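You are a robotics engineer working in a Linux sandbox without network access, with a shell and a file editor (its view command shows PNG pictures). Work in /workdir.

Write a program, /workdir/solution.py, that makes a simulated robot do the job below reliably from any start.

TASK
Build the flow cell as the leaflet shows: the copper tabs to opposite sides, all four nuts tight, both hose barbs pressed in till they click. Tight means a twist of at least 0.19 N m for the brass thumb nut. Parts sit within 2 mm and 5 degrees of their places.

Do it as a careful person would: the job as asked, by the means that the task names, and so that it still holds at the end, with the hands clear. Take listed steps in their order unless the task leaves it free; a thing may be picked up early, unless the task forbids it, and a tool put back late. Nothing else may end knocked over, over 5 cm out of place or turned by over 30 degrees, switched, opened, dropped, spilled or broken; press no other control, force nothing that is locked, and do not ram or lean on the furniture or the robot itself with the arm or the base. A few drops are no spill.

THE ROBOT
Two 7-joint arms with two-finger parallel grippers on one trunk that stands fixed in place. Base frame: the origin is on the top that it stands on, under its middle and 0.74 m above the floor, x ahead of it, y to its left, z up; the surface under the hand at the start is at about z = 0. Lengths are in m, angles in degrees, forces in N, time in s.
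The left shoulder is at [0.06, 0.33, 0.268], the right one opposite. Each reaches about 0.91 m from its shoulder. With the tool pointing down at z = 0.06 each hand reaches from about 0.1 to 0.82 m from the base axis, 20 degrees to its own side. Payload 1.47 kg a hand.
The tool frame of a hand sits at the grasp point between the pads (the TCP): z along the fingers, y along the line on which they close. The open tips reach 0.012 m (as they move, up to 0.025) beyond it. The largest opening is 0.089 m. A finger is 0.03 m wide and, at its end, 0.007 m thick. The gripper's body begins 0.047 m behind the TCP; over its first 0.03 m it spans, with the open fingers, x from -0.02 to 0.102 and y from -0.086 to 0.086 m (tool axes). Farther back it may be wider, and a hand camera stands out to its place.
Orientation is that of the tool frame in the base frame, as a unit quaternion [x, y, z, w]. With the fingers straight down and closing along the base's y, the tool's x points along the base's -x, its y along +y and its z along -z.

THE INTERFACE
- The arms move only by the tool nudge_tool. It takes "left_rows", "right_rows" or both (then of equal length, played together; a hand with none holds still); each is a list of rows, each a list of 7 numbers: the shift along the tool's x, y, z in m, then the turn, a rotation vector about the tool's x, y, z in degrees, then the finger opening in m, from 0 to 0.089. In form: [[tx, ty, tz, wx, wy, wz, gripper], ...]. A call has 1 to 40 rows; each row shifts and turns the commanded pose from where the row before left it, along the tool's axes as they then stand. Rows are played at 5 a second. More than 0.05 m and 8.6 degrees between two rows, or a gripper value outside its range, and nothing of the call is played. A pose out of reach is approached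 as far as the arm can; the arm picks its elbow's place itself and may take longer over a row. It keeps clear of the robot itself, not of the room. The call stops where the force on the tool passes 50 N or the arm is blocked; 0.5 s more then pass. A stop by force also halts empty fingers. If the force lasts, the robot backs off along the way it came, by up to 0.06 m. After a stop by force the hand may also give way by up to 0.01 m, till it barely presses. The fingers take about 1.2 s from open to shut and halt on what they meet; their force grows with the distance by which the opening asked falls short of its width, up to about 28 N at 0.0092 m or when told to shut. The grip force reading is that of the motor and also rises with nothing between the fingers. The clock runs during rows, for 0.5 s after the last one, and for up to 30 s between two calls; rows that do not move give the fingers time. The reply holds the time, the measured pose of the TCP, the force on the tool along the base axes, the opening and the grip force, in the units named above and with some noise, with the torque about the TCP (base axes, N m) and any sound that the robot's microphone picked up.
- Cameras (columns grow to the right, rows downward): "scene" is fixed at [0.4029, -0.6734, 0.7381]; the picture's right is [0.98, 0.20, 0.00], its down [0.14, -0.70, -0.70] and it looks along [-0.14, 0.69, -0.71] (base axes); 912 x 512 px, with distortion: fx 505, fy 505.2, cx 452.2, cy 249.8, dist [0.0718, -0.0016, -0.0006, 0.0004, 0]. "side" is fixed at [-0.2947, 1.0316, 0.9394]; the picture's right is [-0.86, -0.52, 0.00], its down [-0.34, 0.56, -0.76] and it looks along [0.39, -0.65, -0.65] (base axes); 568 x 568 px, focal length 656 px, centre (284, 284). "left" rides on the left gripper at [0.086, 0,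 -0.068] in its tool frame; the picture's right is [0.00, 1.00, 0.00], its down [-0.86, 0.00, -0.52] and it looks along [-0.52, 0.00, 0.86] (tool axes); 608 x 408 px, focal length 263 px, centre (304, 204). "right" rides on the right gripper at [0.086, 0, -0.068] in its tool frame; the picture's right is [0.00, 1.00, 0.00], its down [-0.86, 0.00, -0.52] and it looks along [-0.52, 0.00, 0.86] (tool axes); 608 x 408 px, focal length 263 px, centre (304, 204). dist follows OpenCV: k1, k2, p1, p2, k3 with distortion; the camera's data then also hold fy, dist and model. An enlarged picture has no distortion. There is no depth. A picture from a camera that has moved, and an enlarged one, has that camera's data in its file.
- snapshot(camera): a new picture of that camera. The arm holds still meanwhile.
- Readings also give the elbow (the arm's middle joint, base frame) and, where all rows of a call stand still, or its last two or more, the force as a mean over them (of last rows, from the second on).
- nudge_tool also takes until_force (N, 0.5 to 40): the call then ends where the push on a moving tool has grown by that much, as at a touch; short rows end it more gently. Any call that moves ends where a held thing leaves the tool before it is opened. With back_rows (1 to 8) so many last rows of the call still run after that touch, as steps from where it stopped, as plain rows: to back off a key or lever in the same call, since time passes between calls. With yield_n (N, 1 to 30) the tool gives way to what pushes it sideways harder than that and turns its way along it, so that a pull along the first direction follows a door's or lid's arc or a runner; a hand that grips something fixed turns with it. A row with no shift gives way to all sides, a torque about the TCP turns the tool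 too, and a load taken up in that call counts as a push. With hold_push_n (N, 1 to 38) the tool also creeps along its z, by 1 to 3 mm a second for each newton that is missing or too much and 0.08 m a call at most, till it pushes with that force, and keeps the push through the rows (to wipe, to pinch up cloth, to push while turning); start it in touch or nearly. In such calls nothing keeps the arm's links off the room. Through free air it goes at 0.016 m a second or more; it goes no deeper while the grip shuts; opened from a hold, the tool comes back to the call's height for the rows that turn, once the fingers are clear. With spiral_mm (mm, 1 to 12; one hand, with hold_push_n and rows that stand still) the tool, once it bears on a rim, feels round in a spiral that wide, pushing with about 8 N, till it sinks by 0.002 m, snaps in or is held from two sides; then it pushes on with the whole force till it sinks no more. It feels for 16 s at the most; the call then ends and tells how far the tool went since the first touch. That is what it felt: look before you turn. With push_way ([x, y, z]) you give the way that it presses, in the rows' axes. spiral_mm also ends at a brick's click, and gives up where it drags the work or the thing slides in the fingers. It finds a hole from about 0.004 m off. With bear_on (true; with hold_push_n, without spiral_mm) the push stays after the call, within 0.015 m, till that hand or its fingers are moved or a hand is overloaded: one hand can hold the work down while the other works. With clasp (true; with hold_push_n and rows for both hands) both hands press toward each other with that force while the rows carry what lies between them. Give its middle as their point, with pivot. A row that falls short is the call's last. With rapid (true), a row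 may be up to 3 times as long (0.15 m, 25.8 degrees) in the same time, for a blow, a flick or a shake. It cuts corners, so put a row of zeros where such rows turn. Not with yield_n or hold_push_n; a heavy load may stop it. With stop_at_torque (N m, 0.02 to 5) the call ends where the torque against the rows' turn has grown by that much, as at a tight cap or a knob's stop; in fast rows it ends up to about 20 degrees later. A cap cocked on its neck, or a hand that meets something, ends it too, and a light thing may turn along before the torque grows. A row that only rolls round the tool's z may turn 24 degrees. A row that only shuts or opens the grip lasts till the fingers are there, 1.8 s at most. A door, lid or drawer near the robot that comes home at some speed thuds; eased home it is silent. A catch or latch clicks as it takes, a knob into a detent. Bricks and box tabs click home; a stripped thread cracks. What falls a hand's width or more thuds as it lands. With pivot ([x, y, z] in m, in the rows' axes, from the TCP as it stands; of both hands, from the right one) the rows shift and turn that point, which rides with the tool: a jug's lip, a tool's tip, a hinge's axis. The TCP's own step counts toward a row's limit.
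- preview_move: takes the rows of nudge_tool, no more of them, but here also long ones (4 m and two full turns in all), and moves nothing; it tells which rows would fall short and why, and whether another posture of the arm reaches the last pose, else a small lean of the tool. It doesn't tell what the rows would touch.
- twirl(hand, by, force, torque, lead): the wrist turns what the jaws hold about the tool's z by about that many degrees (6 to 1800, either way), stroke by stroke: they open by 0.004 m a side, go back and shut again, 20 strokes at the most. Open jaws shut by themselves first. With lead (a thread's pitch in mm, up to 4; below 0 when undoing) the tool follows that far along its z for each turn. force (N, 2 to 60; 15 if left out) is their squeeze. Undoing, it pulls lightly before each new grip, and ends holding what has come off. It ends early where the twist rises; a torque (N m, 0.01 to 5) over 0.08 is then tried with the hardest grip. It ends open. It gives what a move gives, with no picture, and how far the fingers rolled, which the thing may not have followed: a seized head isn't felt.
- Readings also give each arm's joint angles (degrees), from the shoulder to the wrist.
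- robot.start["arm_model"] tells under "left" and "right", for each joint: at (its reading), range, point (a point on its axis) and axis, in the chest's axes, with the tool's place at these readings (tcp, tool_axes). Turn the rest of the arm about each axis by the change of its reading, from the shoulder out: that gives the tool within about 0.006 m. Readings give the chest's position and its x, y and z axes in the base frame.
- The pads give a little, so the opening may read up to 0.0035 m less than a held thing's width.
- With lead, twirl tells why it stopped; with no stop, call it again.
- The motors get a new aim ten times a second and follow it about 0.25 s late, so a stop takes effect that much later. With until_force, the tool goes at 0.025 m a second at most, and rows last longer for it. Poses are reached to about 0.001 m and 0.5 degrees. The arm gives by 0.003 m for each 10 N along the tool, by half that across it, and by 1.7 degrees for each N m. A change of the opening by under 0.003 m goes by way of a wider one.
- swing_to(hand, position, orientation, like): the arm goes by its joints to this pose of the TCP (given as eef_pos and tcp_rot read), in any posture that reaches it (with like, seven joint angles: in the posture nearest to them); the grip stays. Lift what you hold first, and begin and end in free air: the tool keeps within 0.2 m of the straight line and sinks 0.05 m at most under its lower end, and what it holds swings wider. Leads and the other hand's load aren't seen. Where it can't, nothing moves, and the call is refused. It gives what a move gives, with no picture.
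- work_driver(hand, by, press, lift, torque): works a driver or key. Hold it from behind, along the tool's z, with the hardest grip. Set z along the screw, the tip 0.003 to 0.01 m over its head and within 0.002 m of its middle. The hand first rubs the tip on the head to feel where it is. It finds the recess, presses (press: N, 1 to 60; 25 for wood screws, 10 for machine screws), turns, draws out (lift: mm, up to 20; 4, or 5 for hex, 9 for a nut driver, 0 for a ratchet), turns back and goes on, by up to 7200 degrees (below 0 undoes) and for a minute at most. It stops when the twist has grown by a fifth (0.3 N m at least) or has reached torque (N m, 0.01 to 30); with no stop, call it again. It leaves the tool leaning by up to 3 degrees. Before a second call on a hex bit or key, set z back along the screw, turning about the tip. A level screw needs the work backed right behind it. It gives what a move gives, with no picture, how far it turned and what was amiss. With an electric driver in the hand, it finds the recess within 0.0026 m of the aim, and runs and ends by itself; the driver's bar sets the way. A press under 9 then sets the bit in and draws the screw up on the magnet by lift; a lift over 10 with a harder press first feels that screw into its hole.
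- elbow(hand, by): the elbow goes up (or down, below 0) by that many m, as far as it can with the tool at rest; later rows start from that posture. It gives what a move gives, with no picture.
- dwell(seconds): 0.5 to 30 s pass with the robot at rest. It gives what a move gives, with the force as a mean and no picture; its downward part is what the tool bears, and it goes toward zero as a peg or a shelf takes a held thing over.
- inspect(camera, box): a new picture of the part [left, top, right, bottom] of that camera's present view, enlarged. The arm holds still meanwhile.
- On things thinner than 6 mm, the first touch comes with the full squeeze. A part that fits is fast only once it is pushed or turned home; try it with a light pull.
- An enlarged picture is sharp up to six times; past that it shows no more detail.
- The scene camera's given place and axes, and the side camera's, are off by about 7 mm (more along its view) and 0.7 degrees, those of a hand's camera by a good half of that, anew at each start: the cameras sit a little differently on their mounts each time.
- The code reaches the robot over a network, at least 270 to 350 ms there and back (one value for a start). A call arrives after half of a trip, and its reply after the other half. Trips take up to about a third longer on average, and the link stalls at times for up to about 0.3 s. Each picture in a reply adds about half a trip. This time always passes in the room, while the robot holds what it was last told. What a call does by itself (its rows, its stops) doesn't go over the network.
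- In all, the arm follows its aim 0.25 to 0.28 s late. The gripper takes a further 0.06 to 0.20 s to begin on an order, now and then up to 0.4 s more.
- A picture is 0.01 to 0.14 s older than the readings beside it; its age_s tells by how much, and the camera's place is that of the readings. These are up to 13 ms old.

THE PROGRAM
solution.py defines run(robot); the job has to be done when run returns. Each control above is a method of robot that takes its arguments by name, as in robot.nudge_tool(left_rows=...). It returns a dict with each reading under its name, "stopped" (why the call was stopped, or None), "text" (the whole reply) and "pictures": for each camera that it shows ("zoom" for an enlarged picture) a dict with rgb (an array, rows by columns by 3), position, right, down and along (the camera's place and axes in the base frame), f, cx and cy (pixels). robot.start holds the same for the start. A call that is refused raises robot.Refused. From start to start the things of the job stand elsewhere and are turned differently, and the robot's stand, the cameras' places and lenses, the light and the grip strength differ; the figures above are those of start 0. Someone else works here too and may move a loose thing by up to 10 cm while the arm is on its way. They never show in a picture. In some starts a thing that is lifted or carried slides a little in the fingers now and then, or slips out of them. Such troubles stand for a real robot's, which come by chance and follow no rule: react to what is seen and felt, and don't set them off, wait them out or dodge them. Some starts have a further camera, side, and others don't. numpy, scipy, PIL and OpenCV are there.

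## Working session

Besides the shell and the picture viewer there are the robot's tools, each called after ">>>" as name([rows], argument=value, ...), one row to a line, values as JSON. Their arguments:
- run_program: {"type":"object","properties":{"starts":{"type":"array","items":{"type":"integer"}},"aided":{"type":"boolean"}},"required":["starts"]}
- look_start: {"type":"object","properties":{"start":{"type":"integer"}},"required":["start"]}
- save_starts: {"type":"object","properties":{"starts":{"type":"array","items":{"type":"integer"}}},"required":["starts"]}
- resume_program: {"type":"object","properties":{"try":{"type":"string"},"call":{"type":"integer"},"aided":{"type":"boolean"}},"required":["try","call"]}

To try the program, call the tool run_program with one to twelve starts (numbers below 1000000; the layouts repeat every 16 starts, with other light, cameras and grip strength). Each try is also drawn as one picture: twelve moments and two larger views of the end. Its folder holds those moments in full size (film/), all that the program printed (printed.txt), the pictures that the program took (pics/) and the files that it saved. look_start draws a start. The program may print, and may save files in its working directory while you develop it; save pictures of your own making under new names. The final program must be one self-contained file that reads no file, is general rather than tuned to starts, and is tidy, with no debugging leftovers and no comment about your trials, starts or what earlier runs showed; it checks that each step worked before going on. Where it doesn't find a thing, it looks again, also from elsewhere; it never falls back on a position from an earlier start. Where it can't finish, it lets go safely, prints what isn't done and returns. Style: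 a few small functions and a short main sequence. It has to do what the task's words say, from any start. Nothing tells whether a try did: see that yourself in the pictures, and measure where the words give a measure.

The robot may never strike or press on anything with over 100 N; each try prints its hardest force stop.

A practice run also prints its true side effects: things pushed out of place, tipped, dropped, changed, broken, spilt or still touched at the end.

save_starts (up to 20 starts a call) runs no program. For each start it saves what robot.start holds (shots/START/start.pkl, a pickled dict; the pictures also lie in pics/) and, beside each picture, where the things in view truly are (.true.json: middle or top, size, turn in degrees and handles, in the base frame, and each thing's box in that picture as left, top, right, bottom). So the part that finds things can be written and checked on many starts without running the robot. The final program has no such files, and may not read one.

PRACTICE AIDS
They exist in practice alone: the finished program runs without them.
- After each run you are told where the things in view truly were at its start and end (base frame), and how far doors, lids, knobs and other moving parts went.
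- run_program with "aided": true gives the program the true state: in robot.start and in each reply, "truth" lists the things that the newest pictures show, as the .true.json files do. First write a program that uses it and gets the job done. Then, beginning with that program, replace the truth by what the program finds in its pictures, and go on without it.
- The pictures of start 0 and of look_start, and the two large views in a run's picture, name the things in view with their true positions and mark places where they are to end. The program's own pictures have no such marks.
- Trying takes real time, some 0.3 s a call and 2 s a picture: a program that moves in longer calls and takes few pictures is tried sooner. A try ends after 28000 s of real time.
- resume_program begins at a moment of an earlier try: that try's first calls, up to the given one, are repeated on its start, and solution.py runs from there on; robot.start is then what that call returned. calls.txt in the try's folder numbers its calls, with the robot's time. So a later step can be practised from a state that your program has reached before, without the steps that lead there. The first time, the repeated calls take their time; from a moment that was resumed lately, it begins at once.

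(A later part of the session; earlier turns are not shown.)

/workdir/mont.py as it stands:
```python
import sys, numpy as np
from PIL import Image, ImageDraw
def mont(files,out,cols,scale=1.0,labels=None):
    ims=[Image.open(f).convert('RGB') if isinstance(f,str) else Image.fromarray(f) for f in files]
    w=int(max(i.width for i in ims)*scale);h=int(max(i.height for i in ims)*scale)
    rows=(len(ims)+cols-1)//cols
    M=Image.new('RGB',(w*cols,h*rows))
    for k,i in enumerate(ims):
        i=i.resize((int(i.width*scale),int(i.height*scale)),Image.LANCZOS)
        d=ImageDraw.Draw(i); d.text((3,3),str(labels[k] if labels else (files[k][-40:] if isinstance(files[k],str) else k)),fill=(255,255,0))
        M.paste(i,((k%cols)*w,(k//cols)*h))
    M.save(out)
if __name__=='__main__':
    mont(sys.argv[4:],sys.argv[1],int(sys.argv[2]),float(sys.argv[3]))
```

```bash
cd /workdir && cat src/f_steps.py
```

```text
# ---------------------------------------------------------------- looking

SWEEPS = {'left': ((90, (.1, .3, .5, .7, .9)), (-90, (.4, .2, 0))), 'right': ((-90, (-.2, -.4, -.6)), (90, (-.3, -.1, .1)))}


def survey(bench):
    """Takes pictures along the whole bench, each time from other places, and maps what is free of it."""
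    offset, views = ((.36, 0, 0), (.31, -.06, 0), (.4, .05, 0))[bench.surveys % 3], []
    bench.surveys += 1
    for hand in sorted(bench.hands, key=lambda hand: hand is not bench.busy):
        hand.grip, own = OPEN, []
        for yaw, places in SWEEPS[hand.name]:
            for y in places:
                with suppress(Trouble):
                    bench.travel(hand, hand.facing(offset + y * Y, yaw, 41, .48))
                    own.append(hand.look())
        if own:
            hand.lens.tint = np.median(np.concatenate([view.bench_samples() for view in own]), 0)[:2]
        views += own
    chart(bench, views)
    return views


def chart(bench, views):
    """Notes where the wall and big things stand and where the bench top is vacant."""
    heights, top = bulky(views, WHOLE_BENCH), overlay(views, WHOLE_BENCH, 'bench') > .6
    bench.wall = WHOLE_BENCH[top.sum(1) * CELL > .25, 0, 0].max(initial=.6)
    bench.tall = (WHOLE_BENCH + heights[..., None] * Z)[::4, ::4][heights[::4, ::4] > 0]
    room = cv2.distanceTransform(np.uint8(top), cv2.DIST_L2, 5) * CELL
    bench.vacant = WHOLE_BENCH[::8, ::8][room[::8, ::8] > .06]
    note('wall', bench.wall)  #D


def calibrate(bench, hand):
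    """Looks at the base from several sides: tells where it is, and how the hand's camera sits."""
    views, places, pose = [], [], bench.base.pose
    for slant, reach, aside in ((36, .22, .07), (48, .25, 0), (36, .22, -.07), (26, .2, 0), (40, .21, 0)):
        with suppress(Trouble):
            places.append(bench.viewpoint(hand, pose.p + .04 * Z, slant, reach, places, aside))
    if len(places) < 4:
        return
    for place in sorted(places, key=lambda place: wrap(place.yaw - hand.bearing(place))):
        with suppress(Trouble):
            bench.travel(hand, place)
            views.append(hand.look(bench.base.cloud))
    for reaches in ((.01, .008, .006, .005, .004), (.004, .003, .003, .002), FINE, FINE):
        pose, share = fit('base', pose, views, FLAT, reaches, lens=hand.lens)
    note('calibrated', hand.name, len(views), pose, share, hand.lens.error.p * 1e3, np.degrees(turn_of(hand.lens.error.R)) * 10)  #D
    dump('calib', views=views, start=bench.base.pose)  #D
    if share > .6 and len(views) > 3:
        bench.base.pose = pose
        bench.able.append(hand)
    else:
        hand.lens.error = Pose()


def find_base(bench):
    """Finds the base, with its x axis to the robot's left, and calibrates the cameras on it."""
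    for _ in range(3):
        views = survey(bench)
        bench.base = None
        for pose in [pose for _, pose in spot('base', views, WHOLE_BENCH, (0,)) if bench.plausible('base', pose)][:2]:
            bench.base = Thing('base', pose)
            for hand in sorted(bench.hands, key=lambda hand: hand is not bench.busy):
                calibrate(bench, hand)
            if bench.able:
                return views
    raise Trouble('the base is not found')


def list_parts(bench, views):
    """Lists the parts that are still wanted where the views show them."""
    chart(bench, views)
    bench.loose = []
    for kind in sorted(set(bench.wanted), key=lambda kind: (kind in ROUND, kind)):
        found = []
        for score, pose in spot(kind, views, WHOLE_BENCH):
            doubts = sum(thing.kind == kind and thing.coincides(pose) for thing in bench.absent)
            found.append((-score * .4 ** (doubts + (apart(pose, bench.base.pose) > .65)), pose))
        for cost, pose in by_cost(found):
            if sum(thing.kind == kind for thing in bench.loose) < bench.wanted.count(kind) and bench.plausible(kind, pose):
                bench.loose.append(Thing(kind, pose))
                note('listed', kind, pose, -cost)  #D


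def locate(bench, hand, thing):
    """Looks at a thing from two sides or more, and follows it if it was moved; tells how well it was made out."""
    hand.grip, places, wide, close = OPEN, [], [], []
    heights = np.arange(0, .1 if thing.pose.p[2] > .023 else .02, .013)
    grid, expected = level(thing.middle[:2], (.16, .16), CELL), thing.pose
    kinds = ('washer', 'barb') if thing.kind in ('washer', 'barb') else (thing.kind,)
    for _ in range(4):
        places.append(bench.viewpoint(hand, thing.middle, 42, .27, places))
        bench.travel(hand, places[-1])
        wide.append(hand.look())
        found = [(score * (3 * apart(pose, expected) - 1), pose) for score, pose in spot(thing.kind, wide, grid, heights)
                 if bench.plausible(thing.kind, pose, thing)]
        note('sighted', thing.kind, by_cost(found)[:3])  #D
        thing.pose = by_cost(found)[0][1] if found else expected
        close.append(hand.look(thing.cloud))
        if len(close) > 1:
            dump(thing.kind, wide=wide, close=close, rough=thing.pose, expected=expected, covers=bench.covers(thing))  #D
            fits = [(*estimate(kind, thing.pose, wide[-2:], close[-2:], bench.covers(thing)), kind) for kind in kinds]
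            pose, share, kind = max(fits, key=share_of)
            note('measured', fits)  #D
            for view in close[-2:]: sketch(kind, view, [(kind, pose)], bench.covers(thing))  #D
            if share > (.6 if kind in ROUND else .7):
                break
    if share > .45:
        thing.kind, thing.pose, thing.snags = kind, pose, np.r_[thing.snags, clutter(wide, kind, pose)]
    return share > .45


def measure(bench, thing, target=None):
    """Measures a loose part with the hand that is likely to take it."""
    listed = Thing(thing.kind, thing.pose)
    hand = bench.plan(thing, target)[0] or min(bench.able, key=lambda hand: abs(apart(Pose(hand.shoulder), thing.pose) - .4))
    if not locate(bench, hand, thing):
        bench.loose.remove(thing)
        bench.absent.append(listed)
        raise Trouble('it is not where it seemed to be')
    if thing.kind != listed.kind:
        raise Trouble(f'what was taken for it is a {thing.kind}')


def follow_base(bench):
    """Finds the base again, by what lies on top."""
    top = [thing for thing in (bench.base, *bench.built) if thing.kind not in ROUND][-1]
    before = top.pose
    try:
        found, after = locate(bench, bench.busy, top), top.pose
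    finally:
        top.pose = before
    if found:
        turn = wrap(2 * (after.yaw - before.yaw)) / 2
        bench.move_base(Pose(after.p, rot('z', turn) @ before.R) @ before.inverse() @ bench.base.pose)


def sight_cell(bench, hand, thing):
    """Measures the cell anew, and a part on or over it; tells if that part was made out."""
    mark = next(other for other in (*bench.built, bench.base) if other.kind == ('end plate' if thing.kind == 'barb' else 'base'))
    view = hand.look(np.r_[thing.cloud, mark.cloud])
    covers = [(other.pose, SOLIDS[other.kind]) for other in {*bench.built, thing} - {mark}]
    dump('cell', view=view, base=bench.base.pose, kind=thing.kind, pose=thing.pose, covers=covers)  #D
    pose, share = polish(mark.kind, mark.pose, [view], covers, 8, FLAT)
    note('mark', pose, share)  #D
    if share < .45:
        sketch('lost' + thing.kind, view, [(mark.kind, pose)])  #D
        raise Astray('the base is not made out')
    bench.move_base(pose @ mark.pose.inverse() @ bench.base.pose)
    pose, share = polish(thing.kind, thing.pose, [view], bench.covers(thing), 20, FREE / 10)
    note('cell', thing.kind, bench.base.pose.inverse() @ pose, share, 'moved', np.linalg.norm(pose.p - thing.pose.p) * 1e3)  #D
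    sketch('cell' + thing.kind, view, [(thing.kind, pose), (mark.kind, mark.pose)])  #D
    if share > .5:
        thing.pose = levelled(pose)
    return share > .5


# ---------------------------------------------------------------- handling

def lower(hand, goal, force=4):
    """Goes to goal by touch, the last of the way slowly; tells how far before it the hand was stopped."""
    if np.linalg.norm(goal.p - hand.aim.p) < .008 or not hand.move(backed(goal, .005), step=.004, until_force=force):
        hand.move(goal, step=.001, until_force=force)
    return (goal.p - hand.pose.p) @ goal.R[:, 2]


def rise(hand, height):
    hand.shift(hand.aim + .01 * Z, step=.005)
    hand.shift(hand.aim + max(.02, height - hand.aim.p[2]) * Z)


def approach(bench, thing, target):
    """Brings a hand over a measured thing, ready to grip it; gives that hand and its pose at the grip."""
    for _ in range(4):
        hand, hold = bench.plan(thing, target)
        if hand:
            hand.grip, tool = GRIPS[thing.kind][0] + PLAY, thing.pose @ hold
            thing.failures.append((hand, tool.R))
            note('plan', hand.name, hold, tool)  #D
            with suppress(Trouble):
                bench.travel(hand, backed(tool, .075), tool)
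                return hand, tool
    raise Trouble('no hand gets at it')


def take(bench, thing, target=None):
    """Grips a measured thing."""
    kind, width = thing.kind, GRIPS[thing.kind][0]
    hand, tool = approach(bench, thing, target)
    view = hand.look(thing.cloud)
    pose, share = fit(kind, thing.pose, [view], FREE / 30, covers=bench.covers(thing))
    note('hover', pose, share)  #D
    sketch('hover' + kind, view, [(kind, pose)], bench.covers(thing))  #D
    if share < .4 or apart(pose, thing.pose) > .003:
        thing.failures.pop()
        raise Trouble('it has moved')
    hand.shift(backed(tool, .024))
    early = lower(hand, tool)
    note('early', early * 1e3)  #D
    if early > .0035:
        thing.snags = np.r_[thing.snags, hand.pose.out([(0, side * (width / 2 + .008), tip(width) - .003) for side in (1, -1)])]
        raise Trouble('the fingers meet something beside it')
    if early > .001:
        hand.move(backed(hand.aim, .0005))
    hand.set_grip(0)
    if abs(hand.width - width) > .004:
        hand.set_grip(width + PLAY)
        raise Trouble('the fingers missed it')
    thing.failures.pop()
    bench.load, bench.held = thing, Pose(hand.pose.into(thing.pose.p) * [1, 0, 1], tool.R.T @ thing.pose.R)


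def lift(bench):
    """Takes the load up, and off the studs if it is over them."""
    hand = bench.busy
    hand.shift(hand.aim + .01 * Z, step=.005)
    bottom = (hand.pose @ bench.held).p
    hand.shift(hand.aim + max(.025, (.112 - bottom[2]) * (bench.base.gap(bottom) < .01)) * Z)


def release(bench, hand, height):
    """Lets go of the load and takes the hand up."""
    bench.load.pose, width = hand.pose @ bench.held, GRIPS[bench.load.kind][0]
    bench.load.snags, bench.load = np.zeros((0, 3)), None
    hand.set_grip(width + .006)
    hand.shift(backed(hand.aim, .012), step=.005)
    hand.shift(hand.aim + max(.04, height - hand.aim.p[2]) * Z)


def set_down(bench):
    """Puts the load on a vacant piece of the bench, near the base."""
    lift(bench)
    hand, thing, places, found = bench.busy, bench.load, bench.vacant, []
    for other in bench.loose:
        places = places[other.gap(places) > .06] if other is not thing else places
    cost = np.linalg.norm(places - bench.base.pose.p, axis=1) + .5 * np.linalg.norm(places - hand.pose.p, axis=1)
    cost += 3 * sum(np.maximum(.28 - np.linalg.norm((places - arm.shoulder)[:, :2], axis=1), 0) for arm in bench.hands)
    cost += 3 * np.maximum(.22 - places[:, 0], 0) + 3 * np.maximum(places[:, 0] - bench.base.pose.p[0] - .12, 0)
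    for i in np.argsort(cost)[:40:2]:
        ways = bench.deliveries(hand, thing, bench.held, Pose(places[i]), range(0, 360, 30))
        found += [(5 * cost[i] + way, pose) for way, pose in ways[:1]]
    if not found:
        raise Trouble('there is no room to put it down')
    tool = by_cost(found)[0][1] @ bench.held.inverse()
    note('set down', by_cost(found)[0])  #D
    bench.travel(hand, tool + .04 * Z, tool)
    lower(hand, tool + -.003 * Z)
    release(bench, hand, 0)


def tool_for(bench, seat, height, offset=(0, 0)):
    """The tool's pose that has the load over its seat at some height."""
    return bench.base.pose @ Pose([*(seat.p[:2] + offset), height], seat.R) @ bench.held.inverse()


def load_height(bench):
    return (bench.busy.pose @ bench.held).p[2]


def line_up(bench):
    """Measures how the load sits in the fingers, and the cell under it."""
    hand, thing = bench.busy, bench.load
    thing.pose = hand.pose @ bench.held
    if hand.width < GRIPS[thing.kind][0] - .006 or not sight_cell(bench, hand, thing):
        raise Trouble('it is no longer well held')
    bench.held = hand.pose.inverse() @ thing.pose


def enter(bench, seat, entry):
    """Brings the load over its pins or its hole, lines it up by sight and feels it in."""
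    hand = bench.busy
    lift(bench)
    bench.travel(hand, tool_for(bench, seat, .112), tool_for(bench, seat, seat.p[2]))
    line_up(bench)
    for offset in np.array([(0, 0), (0, 0), (1, 0), (-1, 0), (0, 1), (0, -1)]) * .0008:
        if hand.move(tool_for(bench, seat, entry + .006), step=.01, until_force=6) and load_height(bench) > entry + .008:
            raise Trouble('something is in the way')
        line_up(bench)
        goal = tool_for(bench, seat, entry + .002, offset)
        for _ in range(3):
            hand.move(goal)
            if apart(hand.pose, goal) < .0005:
                break
        hand.move(goal + -.007 * Z, step=.001, until_force=8)
        note('entry', bench.base.pose.inverse() @ hand.pose @ bench.held, offset * 1e3)  #D
        if load_height(bench) < entry - .0035:
            return
    raise Trouble('it does not go in')


def settle(bench, seat):
    """Lowers the load to its seat by touch, presses it home if it is a barb, and lets go."""
    hand, thing = bench.busy, bench.load
    if load_height(bench) - seat.p[2] > .009:
        hand.move(tool_for(bench, seat, seat.p[2] + .005), step=.003, until_force=10)
    for force in (8, 14, 22) if thing.kind == 'barb' else (5,):
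        hand.move(tool_for(bench, seat, seat.p[2] - .002 - force / 3000), step=.001, until_force=force)
        if hand.clicked:
            break
    note('seated', bench.base.pose.inverse() @ hand.pose @ bench.held, hand.clicked)  #D
    if load_height(bench) > seat.p[2] + .005:
        raise Trouble('it does not go down')
    release(bench, hand, .15)
    thing.pose = bench.base.pose @ seat


def in_place(bench, thing, seat):
    """If a measured thing sits where it belongs."""
    pose = bench.base.pose.inverse() @ thing.pose
    turn = abs(wrap(pose.yaw - seat.yaw))
    turn = 0 if thing.kind in ROUND else turn if thing.kind == 'collector' else min(turn, 180 - turn)
    return apart(pose, seat) < .002 and abs(pose.p[2] - seat.p[2]) < .0018 and pose.tilt < 5 and turn < 4


def recover(bench):
    """After a mishap: puts down what is still held, and gets the hand clear."""
    hand, thing = bench.busy, bench.load
    if thing:
        with suppress(Trouble):
            hand.set_grip(0)
            if hand.width > .004:
                return set_down(bench)
    if bench.load:
        with suppress(Trouble):
            hand.set_grip(0)
            if hand.width > .004:
                lower(hand, hand.aim + -load_height(bench) * Z)
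            release(bench, hand, 0)
        bench.load, thing.pose = None, Pose([*thing.pose.p[:2], .035], rot('z', thing.pose.yaw))
    elif hand.pose.p[2] < .13:
        with suppress(Trouble):
            hand.shift(backed(hand.aim, .03), step=.01)
            hand.shift(hand.aim + .03 * Z)


def persist(bench, what, step, *arguments):
    """Repeats a step till it has worked."""
    for _ in range(12):
        try:
            return step(bench, *arguments)
        except Trouble as trouble:
            print(f'{what}: {trouble}')
            note('TROUBLE', what, trouble)  #D
            recover(bench)
            if isinstance(trouble, Astray):
                with suppress(Trouble):
                    follow_base(bench)
    raise Trouble(f'{what} did not work')


def uncover(bench, thing):
    """Lays a graphite plate flat on the bench if it lies on other things; tells if it did."""
    if thing in bench.loose:
        measure(bench, thing)
        if thing.pose.tilt > 5 or thing.pose.p[2] > .005:
            take(bench, thing)
            set_down(bench)
            return True


def pick(bench, kind):
    """A loose part of some kind, first one that lies on top of others; looks round if none is known."""
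    if not any(thing.kind == kind for thing in bench.loose):
        list_parts(bench, survey(bench))
    things = [thing for thing in bench.loose if thing.kind == kind]
    if not things:
        raise Trouble('none is in sight')
    return max(things, key=lambda thing: thing.pose.p[2] > .023)


def install(bench, kind, seat, entry):
    """Fetches a part and puts it in its place."""
    thing = pick(bench, kind)
    note('====', kind, thing.pose)  #D
    measure(bench, thing, bench.base.pose @ seat)
    if kind == 'barb' or not in_place(bench, thing, seat):
        entered = kind == 'barb' and apart(thing.pose, bench.base.pose @ seat) < .002 and thing.pose.p[2] < entry - .003
        take(bench, thing, bench.base.pose @ seat)
        ways = bench.deliveries(bench.busy, thing, bench.held, bench.base.pose @ seat)
        if not ways:
            raise Trouble('it has to be gripped anew')
        facing = bench.base.pose.inverse() @ (Pose(ways[0][1].p, rot('z', thing.pose.yaw)) if entered else ways[0][1])
        if not entered:
            enter(bench, facing, entry)
        settle(bench, facing)
        if not sight_cell(bench, bench.busy, thing) or not in_place(bench, thing, seat):
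            raise Trouble('it is not seen in its place')
    thing.pose = bench.base.pose @ seat
    bench.loose.remove(thing)
    bench.wanted.remove(kind)
    bench.built.append(thing)


def nut_grip(bench, nut):
    """The hand and its tool's pose that turn a nut most easily."""
    ways, points = [], bench.obstacles(nut)
    for hand in bench.able:
        tools = [nut.pose @ grasp('nut', spin) for spin in range(0, 360, 30)]
        strains = [min(hand.strain(tool), 6) for tool in tools]
        ways += [(strain + 2 * np.mean(strains) + .5 * (hand is not bench.busy), hand, tool)
                 for strain, tool in zip(strains, tools) if bench.free(hand, tool + .002 * Z, .036, points, 0)]
    if not ways:
        raise Trouble('no hand gets at it')
    return by_cost(ways)[0][1:]


def screw(bench, nut, torque):
    """Turns a nut down till its twist reaches torque; tells how far it turned."""
    hand, tool = nut_grip(bench, nut)
    hand.grip, rolled, stud = .036, 0, bench.base.pose.into(nut.pose.p)[:2]
    bench.travel(hand, tool + .03 * Z, tool)
    for _ in range(5):
        sight_cell(bench, hand, nut)
        nut.pose = bench.base.pose @ Pose([*stud, np.clip(nut.pose.p[2], .0822, .089)])
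        if lower(hand, Pose((nut.pose @ grasp('nut', 0)).p, down(hand.pose.yaw + 180))) > .003:
            raise Trouble('the fingers do not get round it')
        reply = hand.call('twirl', hand=hand.name, by=1500, lead=1, force=15, torque=torque)
        note('twirl', reply['text'][-700:].replace('\n', ' | '))  #D
        hand.grip, rolled = .036, rolled + reply['fingers rolled']
        nut.pose.p[2] = max(nut.pose.p[2] - reply['fingers rolled'] / 360e3, .0825)
        if reply['stopped']:
            break
    rise(hand, .15)
    if 'twist' not in str(reply['stopped']) or nut.pose.p[2] > .0845:
        raise Trouble(f'it is not down ({reply["stopped"]})')
    return rolled
```

```bash
cd /workdir && cat dbg.py build.py L.sh ed.py dev.py; ls runs | tail -20; ls runs/023_start4 | head -30
```

```text
import time as _time, pickle as _pickle, base64 as _b64
np.set_printoptions(precision=1,suppress=True,linewidth=220)
_S={'n':0,'t':0,'k':0}
def _f(x):
    if isinstance(x,Pose): return '(%.1f %.1f %.1f y%.1f t%.1f)'%(*(x.p*1e3),x.yaw,x.tilt)
    if isinstance(x,(float,np.floating)): return '%.3f'%x
    if isinstance(x,(list,tuple)): return '['+' '.join(map(_f,x))+']'
    return str(x)
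def note(*a):
    with open('log.txt','a') as f: f.write('%d %.0fs '%(_S['n'],_S['t'])+' '.join(map(_f,a))+'\n')
def sketch(tag,view,things,covers=()):
    im=view.rgb.copy()
    for kind,pose in things:
        for u,v in view.project(pose.out(visible_edges(kind,pose,view,covers)[0]))+.5: im[int(v),int(u)]=(0,255,0)
    _S['k']+=1;cv2.imwrite('k%03d_%d_%s.jpg'%(_S['k'],_S['n'],tag.replace(' ','')),im[...,::-1])
def _plain(x):
    if isinstance(x,View): return ('V',cv2.imencode('.png',x.rgb)[1],_plain(x.told),_plain(x.lens.error),x.lens.tint,x.f,x.centre,_plain(x.fingers))
    if isinstance(x,Pose): return ('P',x.p,x.R)
    if isinstance(x,(list,tuple)): return [_plain(y) for y in x]
    return x
def dump(tag,**kw):
    _pickle.dump({k:_plain(v) for k,v in kw.items()},open('d%04d_%s.pkl'%(_S['n'],tag.replace(' ','')),'wb'))
def keep(name,state):
    _pickle.dump(state,open('state_%d_%s.pkl'%(_S['n'],name),'wb'))
class Logged:
    def __init__(s,r): s._r=r;s.start=r.start;s.Refused=r.Refused
    def __getattr__(s,name):
        def call(**kw):
            _S['n']+=1
            try: r=getattr(s._r,name)(**kw)
            except s._r.Refused as e: note('  REFUSED',name,str(e)[:300]);raise
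            _S['t']=r.get('time',_S['t'])
            if name in('snapshot','inspect','preview_move'): return r
            h=kw.get('hand') or ('left' if 'left_rows' in kw else 'right' if 'right_rows' in kw else _S.get('h','left'));_S['h']=h
            opts={k:v for k,v in kw.items() if k not in('left_rows','right_rows','hand','position','orientation','like')}
            extra={k:(str(v).replace('the force on the tool changed by as much as was asked','FORCE').split('; the commanded')[0] if k=='stopped' else v) for k,v in r.items() if not k.startswith(('left_','right_','chest')) and k not in('text','truth','pictures','time') and 'allow' not in k and v is not None}
            note('   ',h[0],name[:5],len(kw.get(h+'_rows',())),opts or '',Pose(r[h+'_eef_pos'],Rotation.from_quat(r[h+'_tcp_rot']).as_matrix()),'F',np.array(r[h+'_ft_force']),'w%.1f/%.0f'%(r[h+'_gripper_width']*1e3,r[h+'_gripper_force']),'J',np.round(r[h+'_joint angles']).astype(int).tolist() if name=='swing_to' or len(kw.get(h+'_rows',()))>4 else '',extra or '',r['text'][-500:] if name=='twirl' and 0 else '')
            return r
        return call

def fixstart(robot):
    """After a resume robot.start is only a reply: add what the true start holds."""
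    st=dict(robot.start);robot.start=st
    for h in('left','right'):
        r=robot._r.snapshot(camera=h);st['pictures']=dict(st.get('pictures') or {},**r['pictures'])
    if 'left_eef_pos' not in st: st.update({k:v for k,v in robot._r.dwell(seconds=.5).items() if k!='pictures'});_S['n']+=1
    st.setdefault('arm_model',{h:dict(point=[[.06,y,0]],range=[[-175.0, 175.0], [-116.0, 118.0], [-175.0, 175.0], [-3.0, 181.0], [-175.0, 175.0], [-95.0, 178.0], [-175.0, 175.0]]) for h,y in(('left',.33),('right',-.33))});_S['n']+=2
import sys,glob,re
parts=[open(f).read().rstrip('\n')+'\n' for f in sorted(glob.glob('/workdir/src/[a-z]_*.py'))]
s='\n\n'.join(parts)
if sys.argv[1:]==['final']:
    s=''.join(l for l in s.splitlines(True) if not l.rstrip().endswith('#D'))
else:
    s+='\n\n'+open('/workdir/dbg.py').read()
    for f in sys.argv[1:]: s+='\n'+open(f).read()
compile(s,'solution.py','exec')
open('/workdir/solution.py','w').write(s)
# L.sh DIR FROM TO [regex to drop] : compact log between two call numbers
awk -v a=$2 -v b=$3 '$1>=a && $1<=b' $1/log.txt | grep -v -E "${4:-^$}" | grep -v -E "^[0-9]+ [0-9]+s twirl " | sed -E "s/^([0-9]+) [0-9]+s +/\1 /; s/'stopped': 'stopped in row ([0-9]+)[^,]*FORCE'.*/STOP\1/; s/the twist at the wrist rose to the torque asked for/TWIST/; s/'by': 1500, 'lead': 1, 'force': 15, //; s/'until_force': /uf/; s/ would fall short: row [0-9, ]*//; s/ \(1 is at the shoulder\)//; s/ J +(\{|$)/ \1/; s/  +/ /g" | cut -c1-${W:-170}
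def sub(f,a,b,new):
    s=open(f).read();i=s.index(a);j=s.index(b,i) if b else len(s)
    open(f,'w').write(s[:i]+new+s[j:])
def rep(f,a,b):
    s=open(f).read();assert s.count(a)==1,(f,a,s.count(a));open(f,'w').write(s.replace(a,b))
import glob,json,os
for _f in sorted(glob.glob('/workdir/src/[a-f]_*.py')): exec(compile(open(_f).read(),_f,'exec'))
from ortho import load
from mont import mont
np.set_printoptions(precision=2,suppress=True,linewidth=200)
def draw(view,things,covers=(),scale=1,crop=None):
    im=cv2.resize(view.rgb,None,fx=scale,fy=scale,interpolation=cv2.INTER_CUBIC)
    for kind,pose in things:
        e=visible_edges(kind,pose,view,covers)
        for u,v in (view.project(pose.out(e[0]))+.5)*scale: im[int(v),int(u)]=(0,255,0)
    if crop: h,w=im.shape[:2]; im=im[h//2-crop:h//2+crop,w//2-crop:w//2+crop]
    return im
def show(p): return '%s yaw %.2f tilt %.2f'%(p.p*1000,p.yaw,p.tilt)
import pickle
def views_of(s):
    d=glob.glob(f'/workdir/runs/02[01]_start{s}/survey.pkl')[0];lens={'left':Lens(),'right':Lens()};out=[]
    for name,yaw,y,rgb,p,R,f,c,hp,hR,w in pickle.load(open(d,'rb')):
        v=View(dict(right=R[:,0],down=R[:,1],along=R[:,2],position=p,f=f,cx=c[0]+.5,cy=c[1]+.5,rgb=rgb),lens[name],[(Pose(hp,hR),fingers(w))])
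        v.name,v.yaw,v.y=name,yaw,y;out.append(v)
    return out
def tinted(s):
    vs=views_of(s)
    for name in('left','right'):
        own=[v for v in vs if v.name==name]
        own[0].lens.tint=np.median(np.concatenate([v.bench_samples() for v in own]),0)[:2]
    return vs
K={'curre':'collector','graph':'graphite','gaske':'gasket','membr':'membrane','insul':'insulator','end p':'end plate','sprin':'washer','brass':'nut'}
def _rich(x):
    if isinstance(x,tuple) and x[0]=='P': return Pose(x[1],x[2])
    if isinstance(x,tuple) and x[0]=='V':
        _,png,told,err,tint,f,c,fing=x;told=_rich(told);l=Lens();l.error=_rich(err);l.tint=tint;R=told.R
        return View(dict(right=R[:,0],down=R[:,1],along=R[:,2],position=told.p,f=f,cx=c[0]+.5,cy=c[1]+.5,rgb=cv2.imdecode(png,-1)),l,_rich(fing))
    if isinstance(x,list): return [_rich(y) for y in x]
    return x
def undump(f): return {k:_rich(v) for k,v in pickle.load(open(f,'rb')).items()}
def note(*a): pass
def sketch(*a): pass
def dump(*a,**k): pass
020_start5
020_start6
020_start7
021_start10
021_start11
021_start12
021_start13
021_start14
021_start15
021_start8
021_start9
022_start0
022_start11
022_start3
022_start5
023_start0
023_start15
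023_start2
023_start4
023_start9
calls.txt
d0062_calib.pkl
d0079_calib.pkl
d0089_graphite.pkl
d0098_graphite.pkl
d0123_graphite.pkl
d0133_collector.pkl
d0161_collector.pkl
d0169_collector.pkl
d0174_collector.pkl
d0178_collector.pkl
d0191_collector.pkl
d0195_collector.pkl
d0199_collector.pkl
d0213_collector.pkl
d0229_cell.pkl
d0231_cell.pkl
d0255_collector.pkl
d0267_cell.pkl
d0269_cell.pkl
d0292_collector.pkl
d0304_cell.pkl
d0306_cell.pkl
d0328_collector.pkl
d0340_cell.pkl
d0342_cell.pkl
d0363_collector.pkl
d0375_cell.pkl
d0377_cell.pkl
d0400_collector.pkl
```

```bash
cd /workdir && for s in 0 2 9; do echo "== $s"; grep -E "TROUBLE|====" runs/023_start$s/log.txt | cut -c1-130; done
```

```text
== 0
94 182s ==== collector (445.0 420.0 13.0 y0.0 t0.0)
126 233s ==== graphite (594.0 441.6 -0.4 y16.1 t0.0)
157 290s ==== gasket (235.0 262.5 13.0 y12.0 t0.0)
193 359s ==== membrane (177.5 510.0 13.0 y12.0 t0.0)
226 414s ==== gasket (437.5 250.0 13.0 y0.0 t0.0)
258 462s ==== graphite (339.6 546.8 -0.3 y157.9 t0.0)
288 518s ==== collector (442.5 335.0 13.0 y0.0 t0.0)
320 565s ==== insulator (195.0 430.0 13.0 y12.0 t0.0)
350 614s ==== end plate (155.0 -167.5 0.0 y132.0 t0.0)
384 673s ==== washer (492.5 -75.0 0.0 y0.0 t0.0)
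414 726s ==== washer (487.5 10.0 0.0 y0.0 t0.0)
463 800s ==== washer (467.5 170.0 0.0 y0.0 t0.0)
512 883s TROUBLE putting in the washer it does not go in
522 902s ==== washer (301.4 -89.7 -1.2 y150.1 t0.1)
576 989s ==== washer (250.0 -40.0 0.0 y0.0 t0.0)
615 1050s ==== nut (142.5 55.0 0.0 y0.0 t0.0)
660 1131s ==== nut (422.5 82.5 0.0 y0.0 t0.0)
700 1198s TROUBLE putting in the nut it is not seen in its place
700 1198s ==== nut (343.0 28.6 86.0 y-49.8 t0.0)
708 1207s ==== nut (355.0 202.5 0.0 y0.0 t0.0)
753 1289s ==== nut (412.5 135.0 0.0 y0.0 t0.0)
828 1578s TROUBLE turning a nut it is not down (the twist at the wrist rose to the torque asked for)
835 1653s TROUBLE turning a nut the base is not made out
864 1822s TROUBLE turning a nut it is not down (the twist at the wrist rose to the torque asked for)
979 2525s TROUBLE turning a nut the fingers do not get round it
984 2530s TROUBLE turning a nut the base is not made out
997 2552s TROUBLE turning a nut the fingers do not get round it
1003 2567s TROUBLE turning a nut the fingers do not get round it
1008 2578s TROUBLE turning a nut the base is not made out
1021 2600s TROUBLE turning a nut the fingers do not get round it
1028 2617s TROUBLE turning a nut the fingers do not get round it
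1033 2628s TROUBLE turning a nut the base is not made out
1068 2739s ==== barb (440.0 -352.5 0.0 y0.0 t0.0)
1101 2797s ==== barb (400.0 22.5 0.0 y0.0 t0.0)
== 2
177 331s ==== collector (417.5 577.5 13.0 y6.0 t0.0)
209 410s TROUBLE putting in the collector it is not seen in its place
209 410s ==== collector (310.5 281.0 20.8 y90.3 t0.0)
220 429s ==== graphite (302.5 707.5 0.0 y120.0 t0.0)
254 489s ==== gasket (425.0 410.0 13.0 y0.0 t0.0)
284 534s ==== membrane (160.0 665.0 13.0 y24.0 t0.0)
315 587s ==== gasket (260.0 430.0 13.0 y24.0 t0.0)
346 642s ==== graphite (302.5 605.0 0.0 y150.0 t0.0)
378 696s ==== collector (422.5 492.5 13.0 y6.0 t0.0)
408 741s ==== insulator (192.5 590.0 13.0 y24.0 t0.0)
439 793s ==== end plate (160.0 -65.0 0.0 y18.0 t0.0)
471 845s ==== washer (187.5 77.5 0.0 y0.0 t0.0)
524 933s TROUBLE putting in the washer it does not go in
535 952s ==== washer (301.4 -51.5 -1.1 y-150.1 t0.2)
588 1034s TROUBLE putting in the washer it does not go in
599 1056s ==== washer (301.0 -49.1 -1.7 y60.2 t0.2)
630 1107s ==== washer (257.5 122.5 0.0 y0.0 t0.0)
688 1206s ==== washer (310.0 30.0 0.0 y0.0 t0.0)
734 1287s ==== washer (395.0 257.5 0.0 y0.0 t0.0)
787 1373s TROUBLE putting in the washer it does not go in
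797 1392s ==== washer (300.2 -49.9 -1.3 y-30.0 t0.1)
846 1470s ==== nut (470.0 -192.5 0.0 y0.0 t0.0)
896 1547s TROUBLE putting in the nut it does not go in
907 1566s ==== nut (298.3 -51.0 -2.3 y-90.3 t0.4)
949 1629s ==== nut (460.0 240.0 0.0 y0.0 t0.0)
1003 1715s TROUBLE putting in the nut it does not go in
1013 1733s ==== nut (300.3 -50.0 -1.9 y59.9 t0.3)
1063 1804s TROUBLE putting in the nut it does not go in
1073 1822s ==== nut (299.1 -50.7 -1.2 y-89.9 t0.0)
1120 1886s ==== nut (222.5 165.0 0.0 y0.0 t0.0)
1161 1950s TROUBLE putting in the nut it is not seen in its place
1161 1950s ==== nut (343.2 332.0 88.6 y89.8 t0.0)
1174 1977s TROUBLE putting in the nut it has moved
1176 1981s ==== nut (355.8 415.5 -4.2 y35.1 t0.0)
1207 2025s ==== nut (335.0 155.0 0.0 y0.0 t0.0)
1277 2393s TROUBLE turning a nut it is not down (the twist at the wrist rose to the torque asked for)
1311 2631s TROUBLE turning a nut it is not down (the twist at the wrist rose to the torque asked for)
1314 2635s TROUBLE turning a nut the base is not made out
1350 2873s TROUBLE turning a nut it is not down (the twist at the wrist rose to the torque asked for)
1426 3132s ==== barb (347.5 67.5 0.0 y0.0 t0.0)
1457 3185s ==== barb (345.0 110.0 0.0 y0.0 t0.0)
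== 9
158 301s ==== collector (330.0 560.0 13.0 y0.0 t0.0)
186 368s TROUBLE putting in the collector the left hand finds no way
195 388s ==== collector (199.9 -49.8 2.2 y-60.2 t0.1)
234 450s ==== graphite (557.5 667.5 0.0 y78.0 t0.0)
265 514s ==== gasket (330.0 477.5 13.0 y0.0 t0.0)
298 567s ==== membrane (80.0 712.5 13.0 y24.0 t0.0)
330 622s ==== gasket (177.5 477.5 13.0 y24.0 t0.0)
360 670s ==== graphite (220.0 722.5 0.0 y0.0 t0.0)
393 724s ==== collector (327.5 645.0 13.0 y0.0 t0.0)
422 775s ==== insulator (110.0 635.0 13.0 y24.0 t0.0)
454 829s ==== end plate (222.5 82.5 0.0 y12.0 t0.0)
470 861s TROUBLE putting in the end plate the fingers missed it
472 864s ==== end plate (222.7 81.8 -0.3 y14.3 t0.0)
502 915s ==== washer (462.5 -47.5 0.0 y0.0 t0.0)
534 979s ==== washer (370.0 -162.5 0.0 y0.0 t0.0)
569 1043s ==== washer (360.0 370.0 0.0 y0.0 t0.0)
611 1114s ==== washer (130.0 397.5 0.0 y0.0 t0.0)
628 1145s TROUBLE putting in the washer no hand gets at it
628 1145s ==== washer (129.8 400.4 -0.2 y96.5 t0.0)
640 1156s TROUBLE putting in the washer no hand gets at it
640 1156s ==== washer (129.7 400.4 -0.4 y130.4 t0.0)
648 1174s TROUBLE putting in the washer no hand gets at it
648 1174s ==== washer (129.5 400.4 -0.6 y107.2 t0.0)
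656 1190s TROUBLE putting in the washer no hand gets at it
656 1190s ==== washer (129.7 400.7 -0.0 y-157.4 t0.0)
696 1265s TROUBLE putting in the washer it is not seen in its place
696 1265s ==== washer (234.3 275.0 71.1 y133.2 t8.6)
742 1351s ==== nut (517.5 15.0 0.0 y0.0 t0.0)
797 1459s TROUBLE putting in the nut it does not go in
807 1481s ==== nut (199.4 -50.2 -3.3 y149.9 t0.1)
841 1536s ==== nut (330.0 -2.5 13.0 y0.0 t0.0)
893 1624s TROUBLE putting in the nut it is not seen in its place
893 1624s ==== nut (291.8 278.7 86.8 y-150.0 t0.0)
901 1639s ==== nut (372.5 275.0 0.0 y0.0 t0.0)
946 1719s ==== nut (275.0 -100.0 0.0 y0.0 t0.0)
987 1838s TROUBLE turning a nut it is not down (the twist at the wrist rose to the torque asked for)
1119 2785s ==== barb (560.0 60.0 0.0 y0.0 t0.0)
1150 2837s TROUBLE putting in the barb it is not seen in its place
1150 2837s ==== barb (259.4 347.7 77.6 y114.0 t0.0)
1184 2910s ==== barb (457.5 65.0 0.0 y0.0 t0.0)
1234 2997s TROUBLE putting in the barb it does not go in
1245 3016s ==== barb (441.7 -128.9 1.3 y30.3 t0.2)
```

```bash
cd /workdir && for s in 4 15; do echo "== $s"; grep -E "TROUBLE|====" runs/023_start$s/log.txt | cut -c1-130; done
```

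```text
== 4
110 216s TROUBLE uncovering the parts the right hand was stopped in row 13 (right hand): the held thing left the tool; the command
123 232s ==== collector (390.0 425.0 13.0 y0.0 t0.0)
144 273s TROUBLE putting in the collector the left hand was stopped in row 15 (left hand): the held thing left the tool; the comma
149 280s ==== collector (266.6 100.8 35.0 y84.0 t0.0)
161 309s TROUBLE putting in the collector no hand gets at it
161 309s ==== collector (239.4 78.4 6.2 y21.0 t14.9)
181 357s TROUBLE putting in the collector it has moved
183 360s ==== collector (246.7 163.5 12.3 y90.1 t55.0)
199 391s TROUBLE putting in the collector it is not where it seemed to be
199 391s ==== collector (385.0 340.0 13.0 y0.0 t0.0)
237 468s TROUBLE putting in the collector it does not go down
245 482s ==== collector (260.9 79.4 35.0 y89.9 t0.0)
274 536s TROUBLE putting in the collector it does not go down
284 555s ==== collector (421.9 -369.7 3.4 y-59.9 t0.2)
310 597s TROUBLE putting in the collector it does not go down
320 615s ==== collector (420.6 -370.8 -0.1 y29.9 t0.1)
346 656s TROUBLE putting in the collector it does not go down
355 672s ==== collector (420.3 -369.2 10.7 y120.1 t0.0)
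383 714s TROUBLE putting in the collector it does not go down
392 734s ==== collector (418.8 -371.9 2.7 y-120.6 t0.2)
421 783s TROUBLE putting in the collector it does not go down
430 800s ==== collector (420.6 -369.4 11.4 y90.2 t0.3)
462 848s TROUBLE putting in the collector it does not go down
472 868s ==== collector (419.9 -371.7 2.1 y-60.1 t0.1)
492 896s TROUBLE putting in the collector the right hand was stopped in row 10 (right hand): the held thing left the tool; the com
== 15
216 385s ==== collector (300.0 717.5 13.0 y6.0 t0.0)
249 473s ==== graphite (440.0 662.5 0.0 y150.0 t0.0)
279 529s ==== gasket (180.0 612.5 13.0 y12.0 t0.0)
310 578s ==== membrane (137.5 862.5 13.0 y6.0 t0.0)
341 631s ==== gasket (315.0 635.0 13.0 y12.0 t0.0)
375 683s ==== graphite (442.5 782.5 0.0 y0.0 t0.0)
405 735s ==== collector (287.5 800.0 13.0 y12.0 t0.0)
434 785s ==== insulator (150.0 782.5 13.0 y12.0 t0.0)
465 832s ==== end plate (212.5 225.0 0.0 y36.0 t0.0)
497 881s ==== washer (322.5 155.0 0.0 y0.0 t0.0)
542 952s ==== washer (437.5 380.0 0.0 y0.0 t0.0)
594 1037s TROUBLE putting in the washer it does not go in
604 1055s ==== washer (220.0 49.6 -1.5 y-120.3 t0.1)
654 1131s ==== washer (305.0 85.0 0.0 y0.0 t0.0)
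710 1215s ==== washer (380.0 287.5 13.0 y0.0 t0.0)
761 1293s ==== nut (622.5 190.0 0.0 y0.0 t0.0)
794 1357s ==== nut (530.0 180.0 0.0 y0.0 t0.0)
828 1417s TROUBLE putting in the nut it is not seen in its place
828 1417s ==== nut (346.2 434.2 88.6 y-49.8 t0.0)
836 1427s TROUBLE putting in the nut no hand gets at it
836 1427s ==== nut (342.6 396.5 35.8 y90.1 t76.7)
847 1445s TROUBLE putting in the nut it has moved
847 1445s ==== nut (271.8 573.7 58.8 y97.1 t43.6)
858 1462s TROUBLE putting in the nut it has moved
860 1466s ==== nut (459.8 565.5 -28.0 y39.7 t7.3)
896 1525s TROUBLE putting in the nut it is not seen in its place
896 1525s ==== nut (343.1 439.7 90.5 y68.0 t7.6)
907 1542s TROUBLE putting in the nut it has moved
907 1542s ==== nut (264.8 522.7 70.2 y-170.4 t42.5)
936 1589s TROUBLE putting in the nut the base is not made out
954 1618s ==== nut (240.1 110.1 -1.5 y89.8 t0.3)
1000 1696s ==== nut (440.0 580.0 0.0 y0.0 t0.0)
1015 1722s TROUBLE putting in the nut it has moved
1017 1725s ==== nut (452.0 571.7 9.5 y165.2 t51.5)
1036 1760s TROUBLE putting in the nut it has moved
1038 1764s ==== nut (470.6 622.4 -10.4 y-124.5 t46.1)
1058 1802s TROUBLE putting in the nut it is not where it seemed to be
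1058 1802s ==== nut (437.5 560.0 13.0 y0.0 t0.0)
1074 1827s TROUBLE putting in the nut no hand gets at it
1074 1827s ==== nut (325.2 499.0 9.9 y55.5 t7.7)
1082 1838s TROUBLE putting in the nut no hand gets at it
1082 1838s ==== nut (325.5 478.3 37.8 y169.0 t22.1)
1097 1868s TROUBLE putting in the nut it has moved
1097 1868s ==== nut (348.5 442.8 74.4 y94.2 t13.2)
1110 1889s TROUBLE putting in the nut the fingers meet something beside it
1112 1892s ==== nut (346.3 444.3 75.7 y98.6 t14.6)
1123 1906s TROUBLE putting in the nut it has moved
1123 1906s ==== nut (250.0 537.6 71.4 y62.9 t29.6)
1138 1930s TROUBLE putting in the nut it has moved
1138 1930s ==== nut (346.5 440.9 75.1 y88.9 t12.8)
1149 1947s TROUBLE putting in the nut it has moved
1149 1947s ==== nut (344.2 443.7 73.4 y95.7 t12.4)
1157 1956s TROUBLE putting in the nut no hand gets at it
1157 1956s ==== nut (297.6 440.8 30.6 y-36.3 t31.4)
1174 1985s TROUBLE putting in the nut the fingers meet something beside it
```

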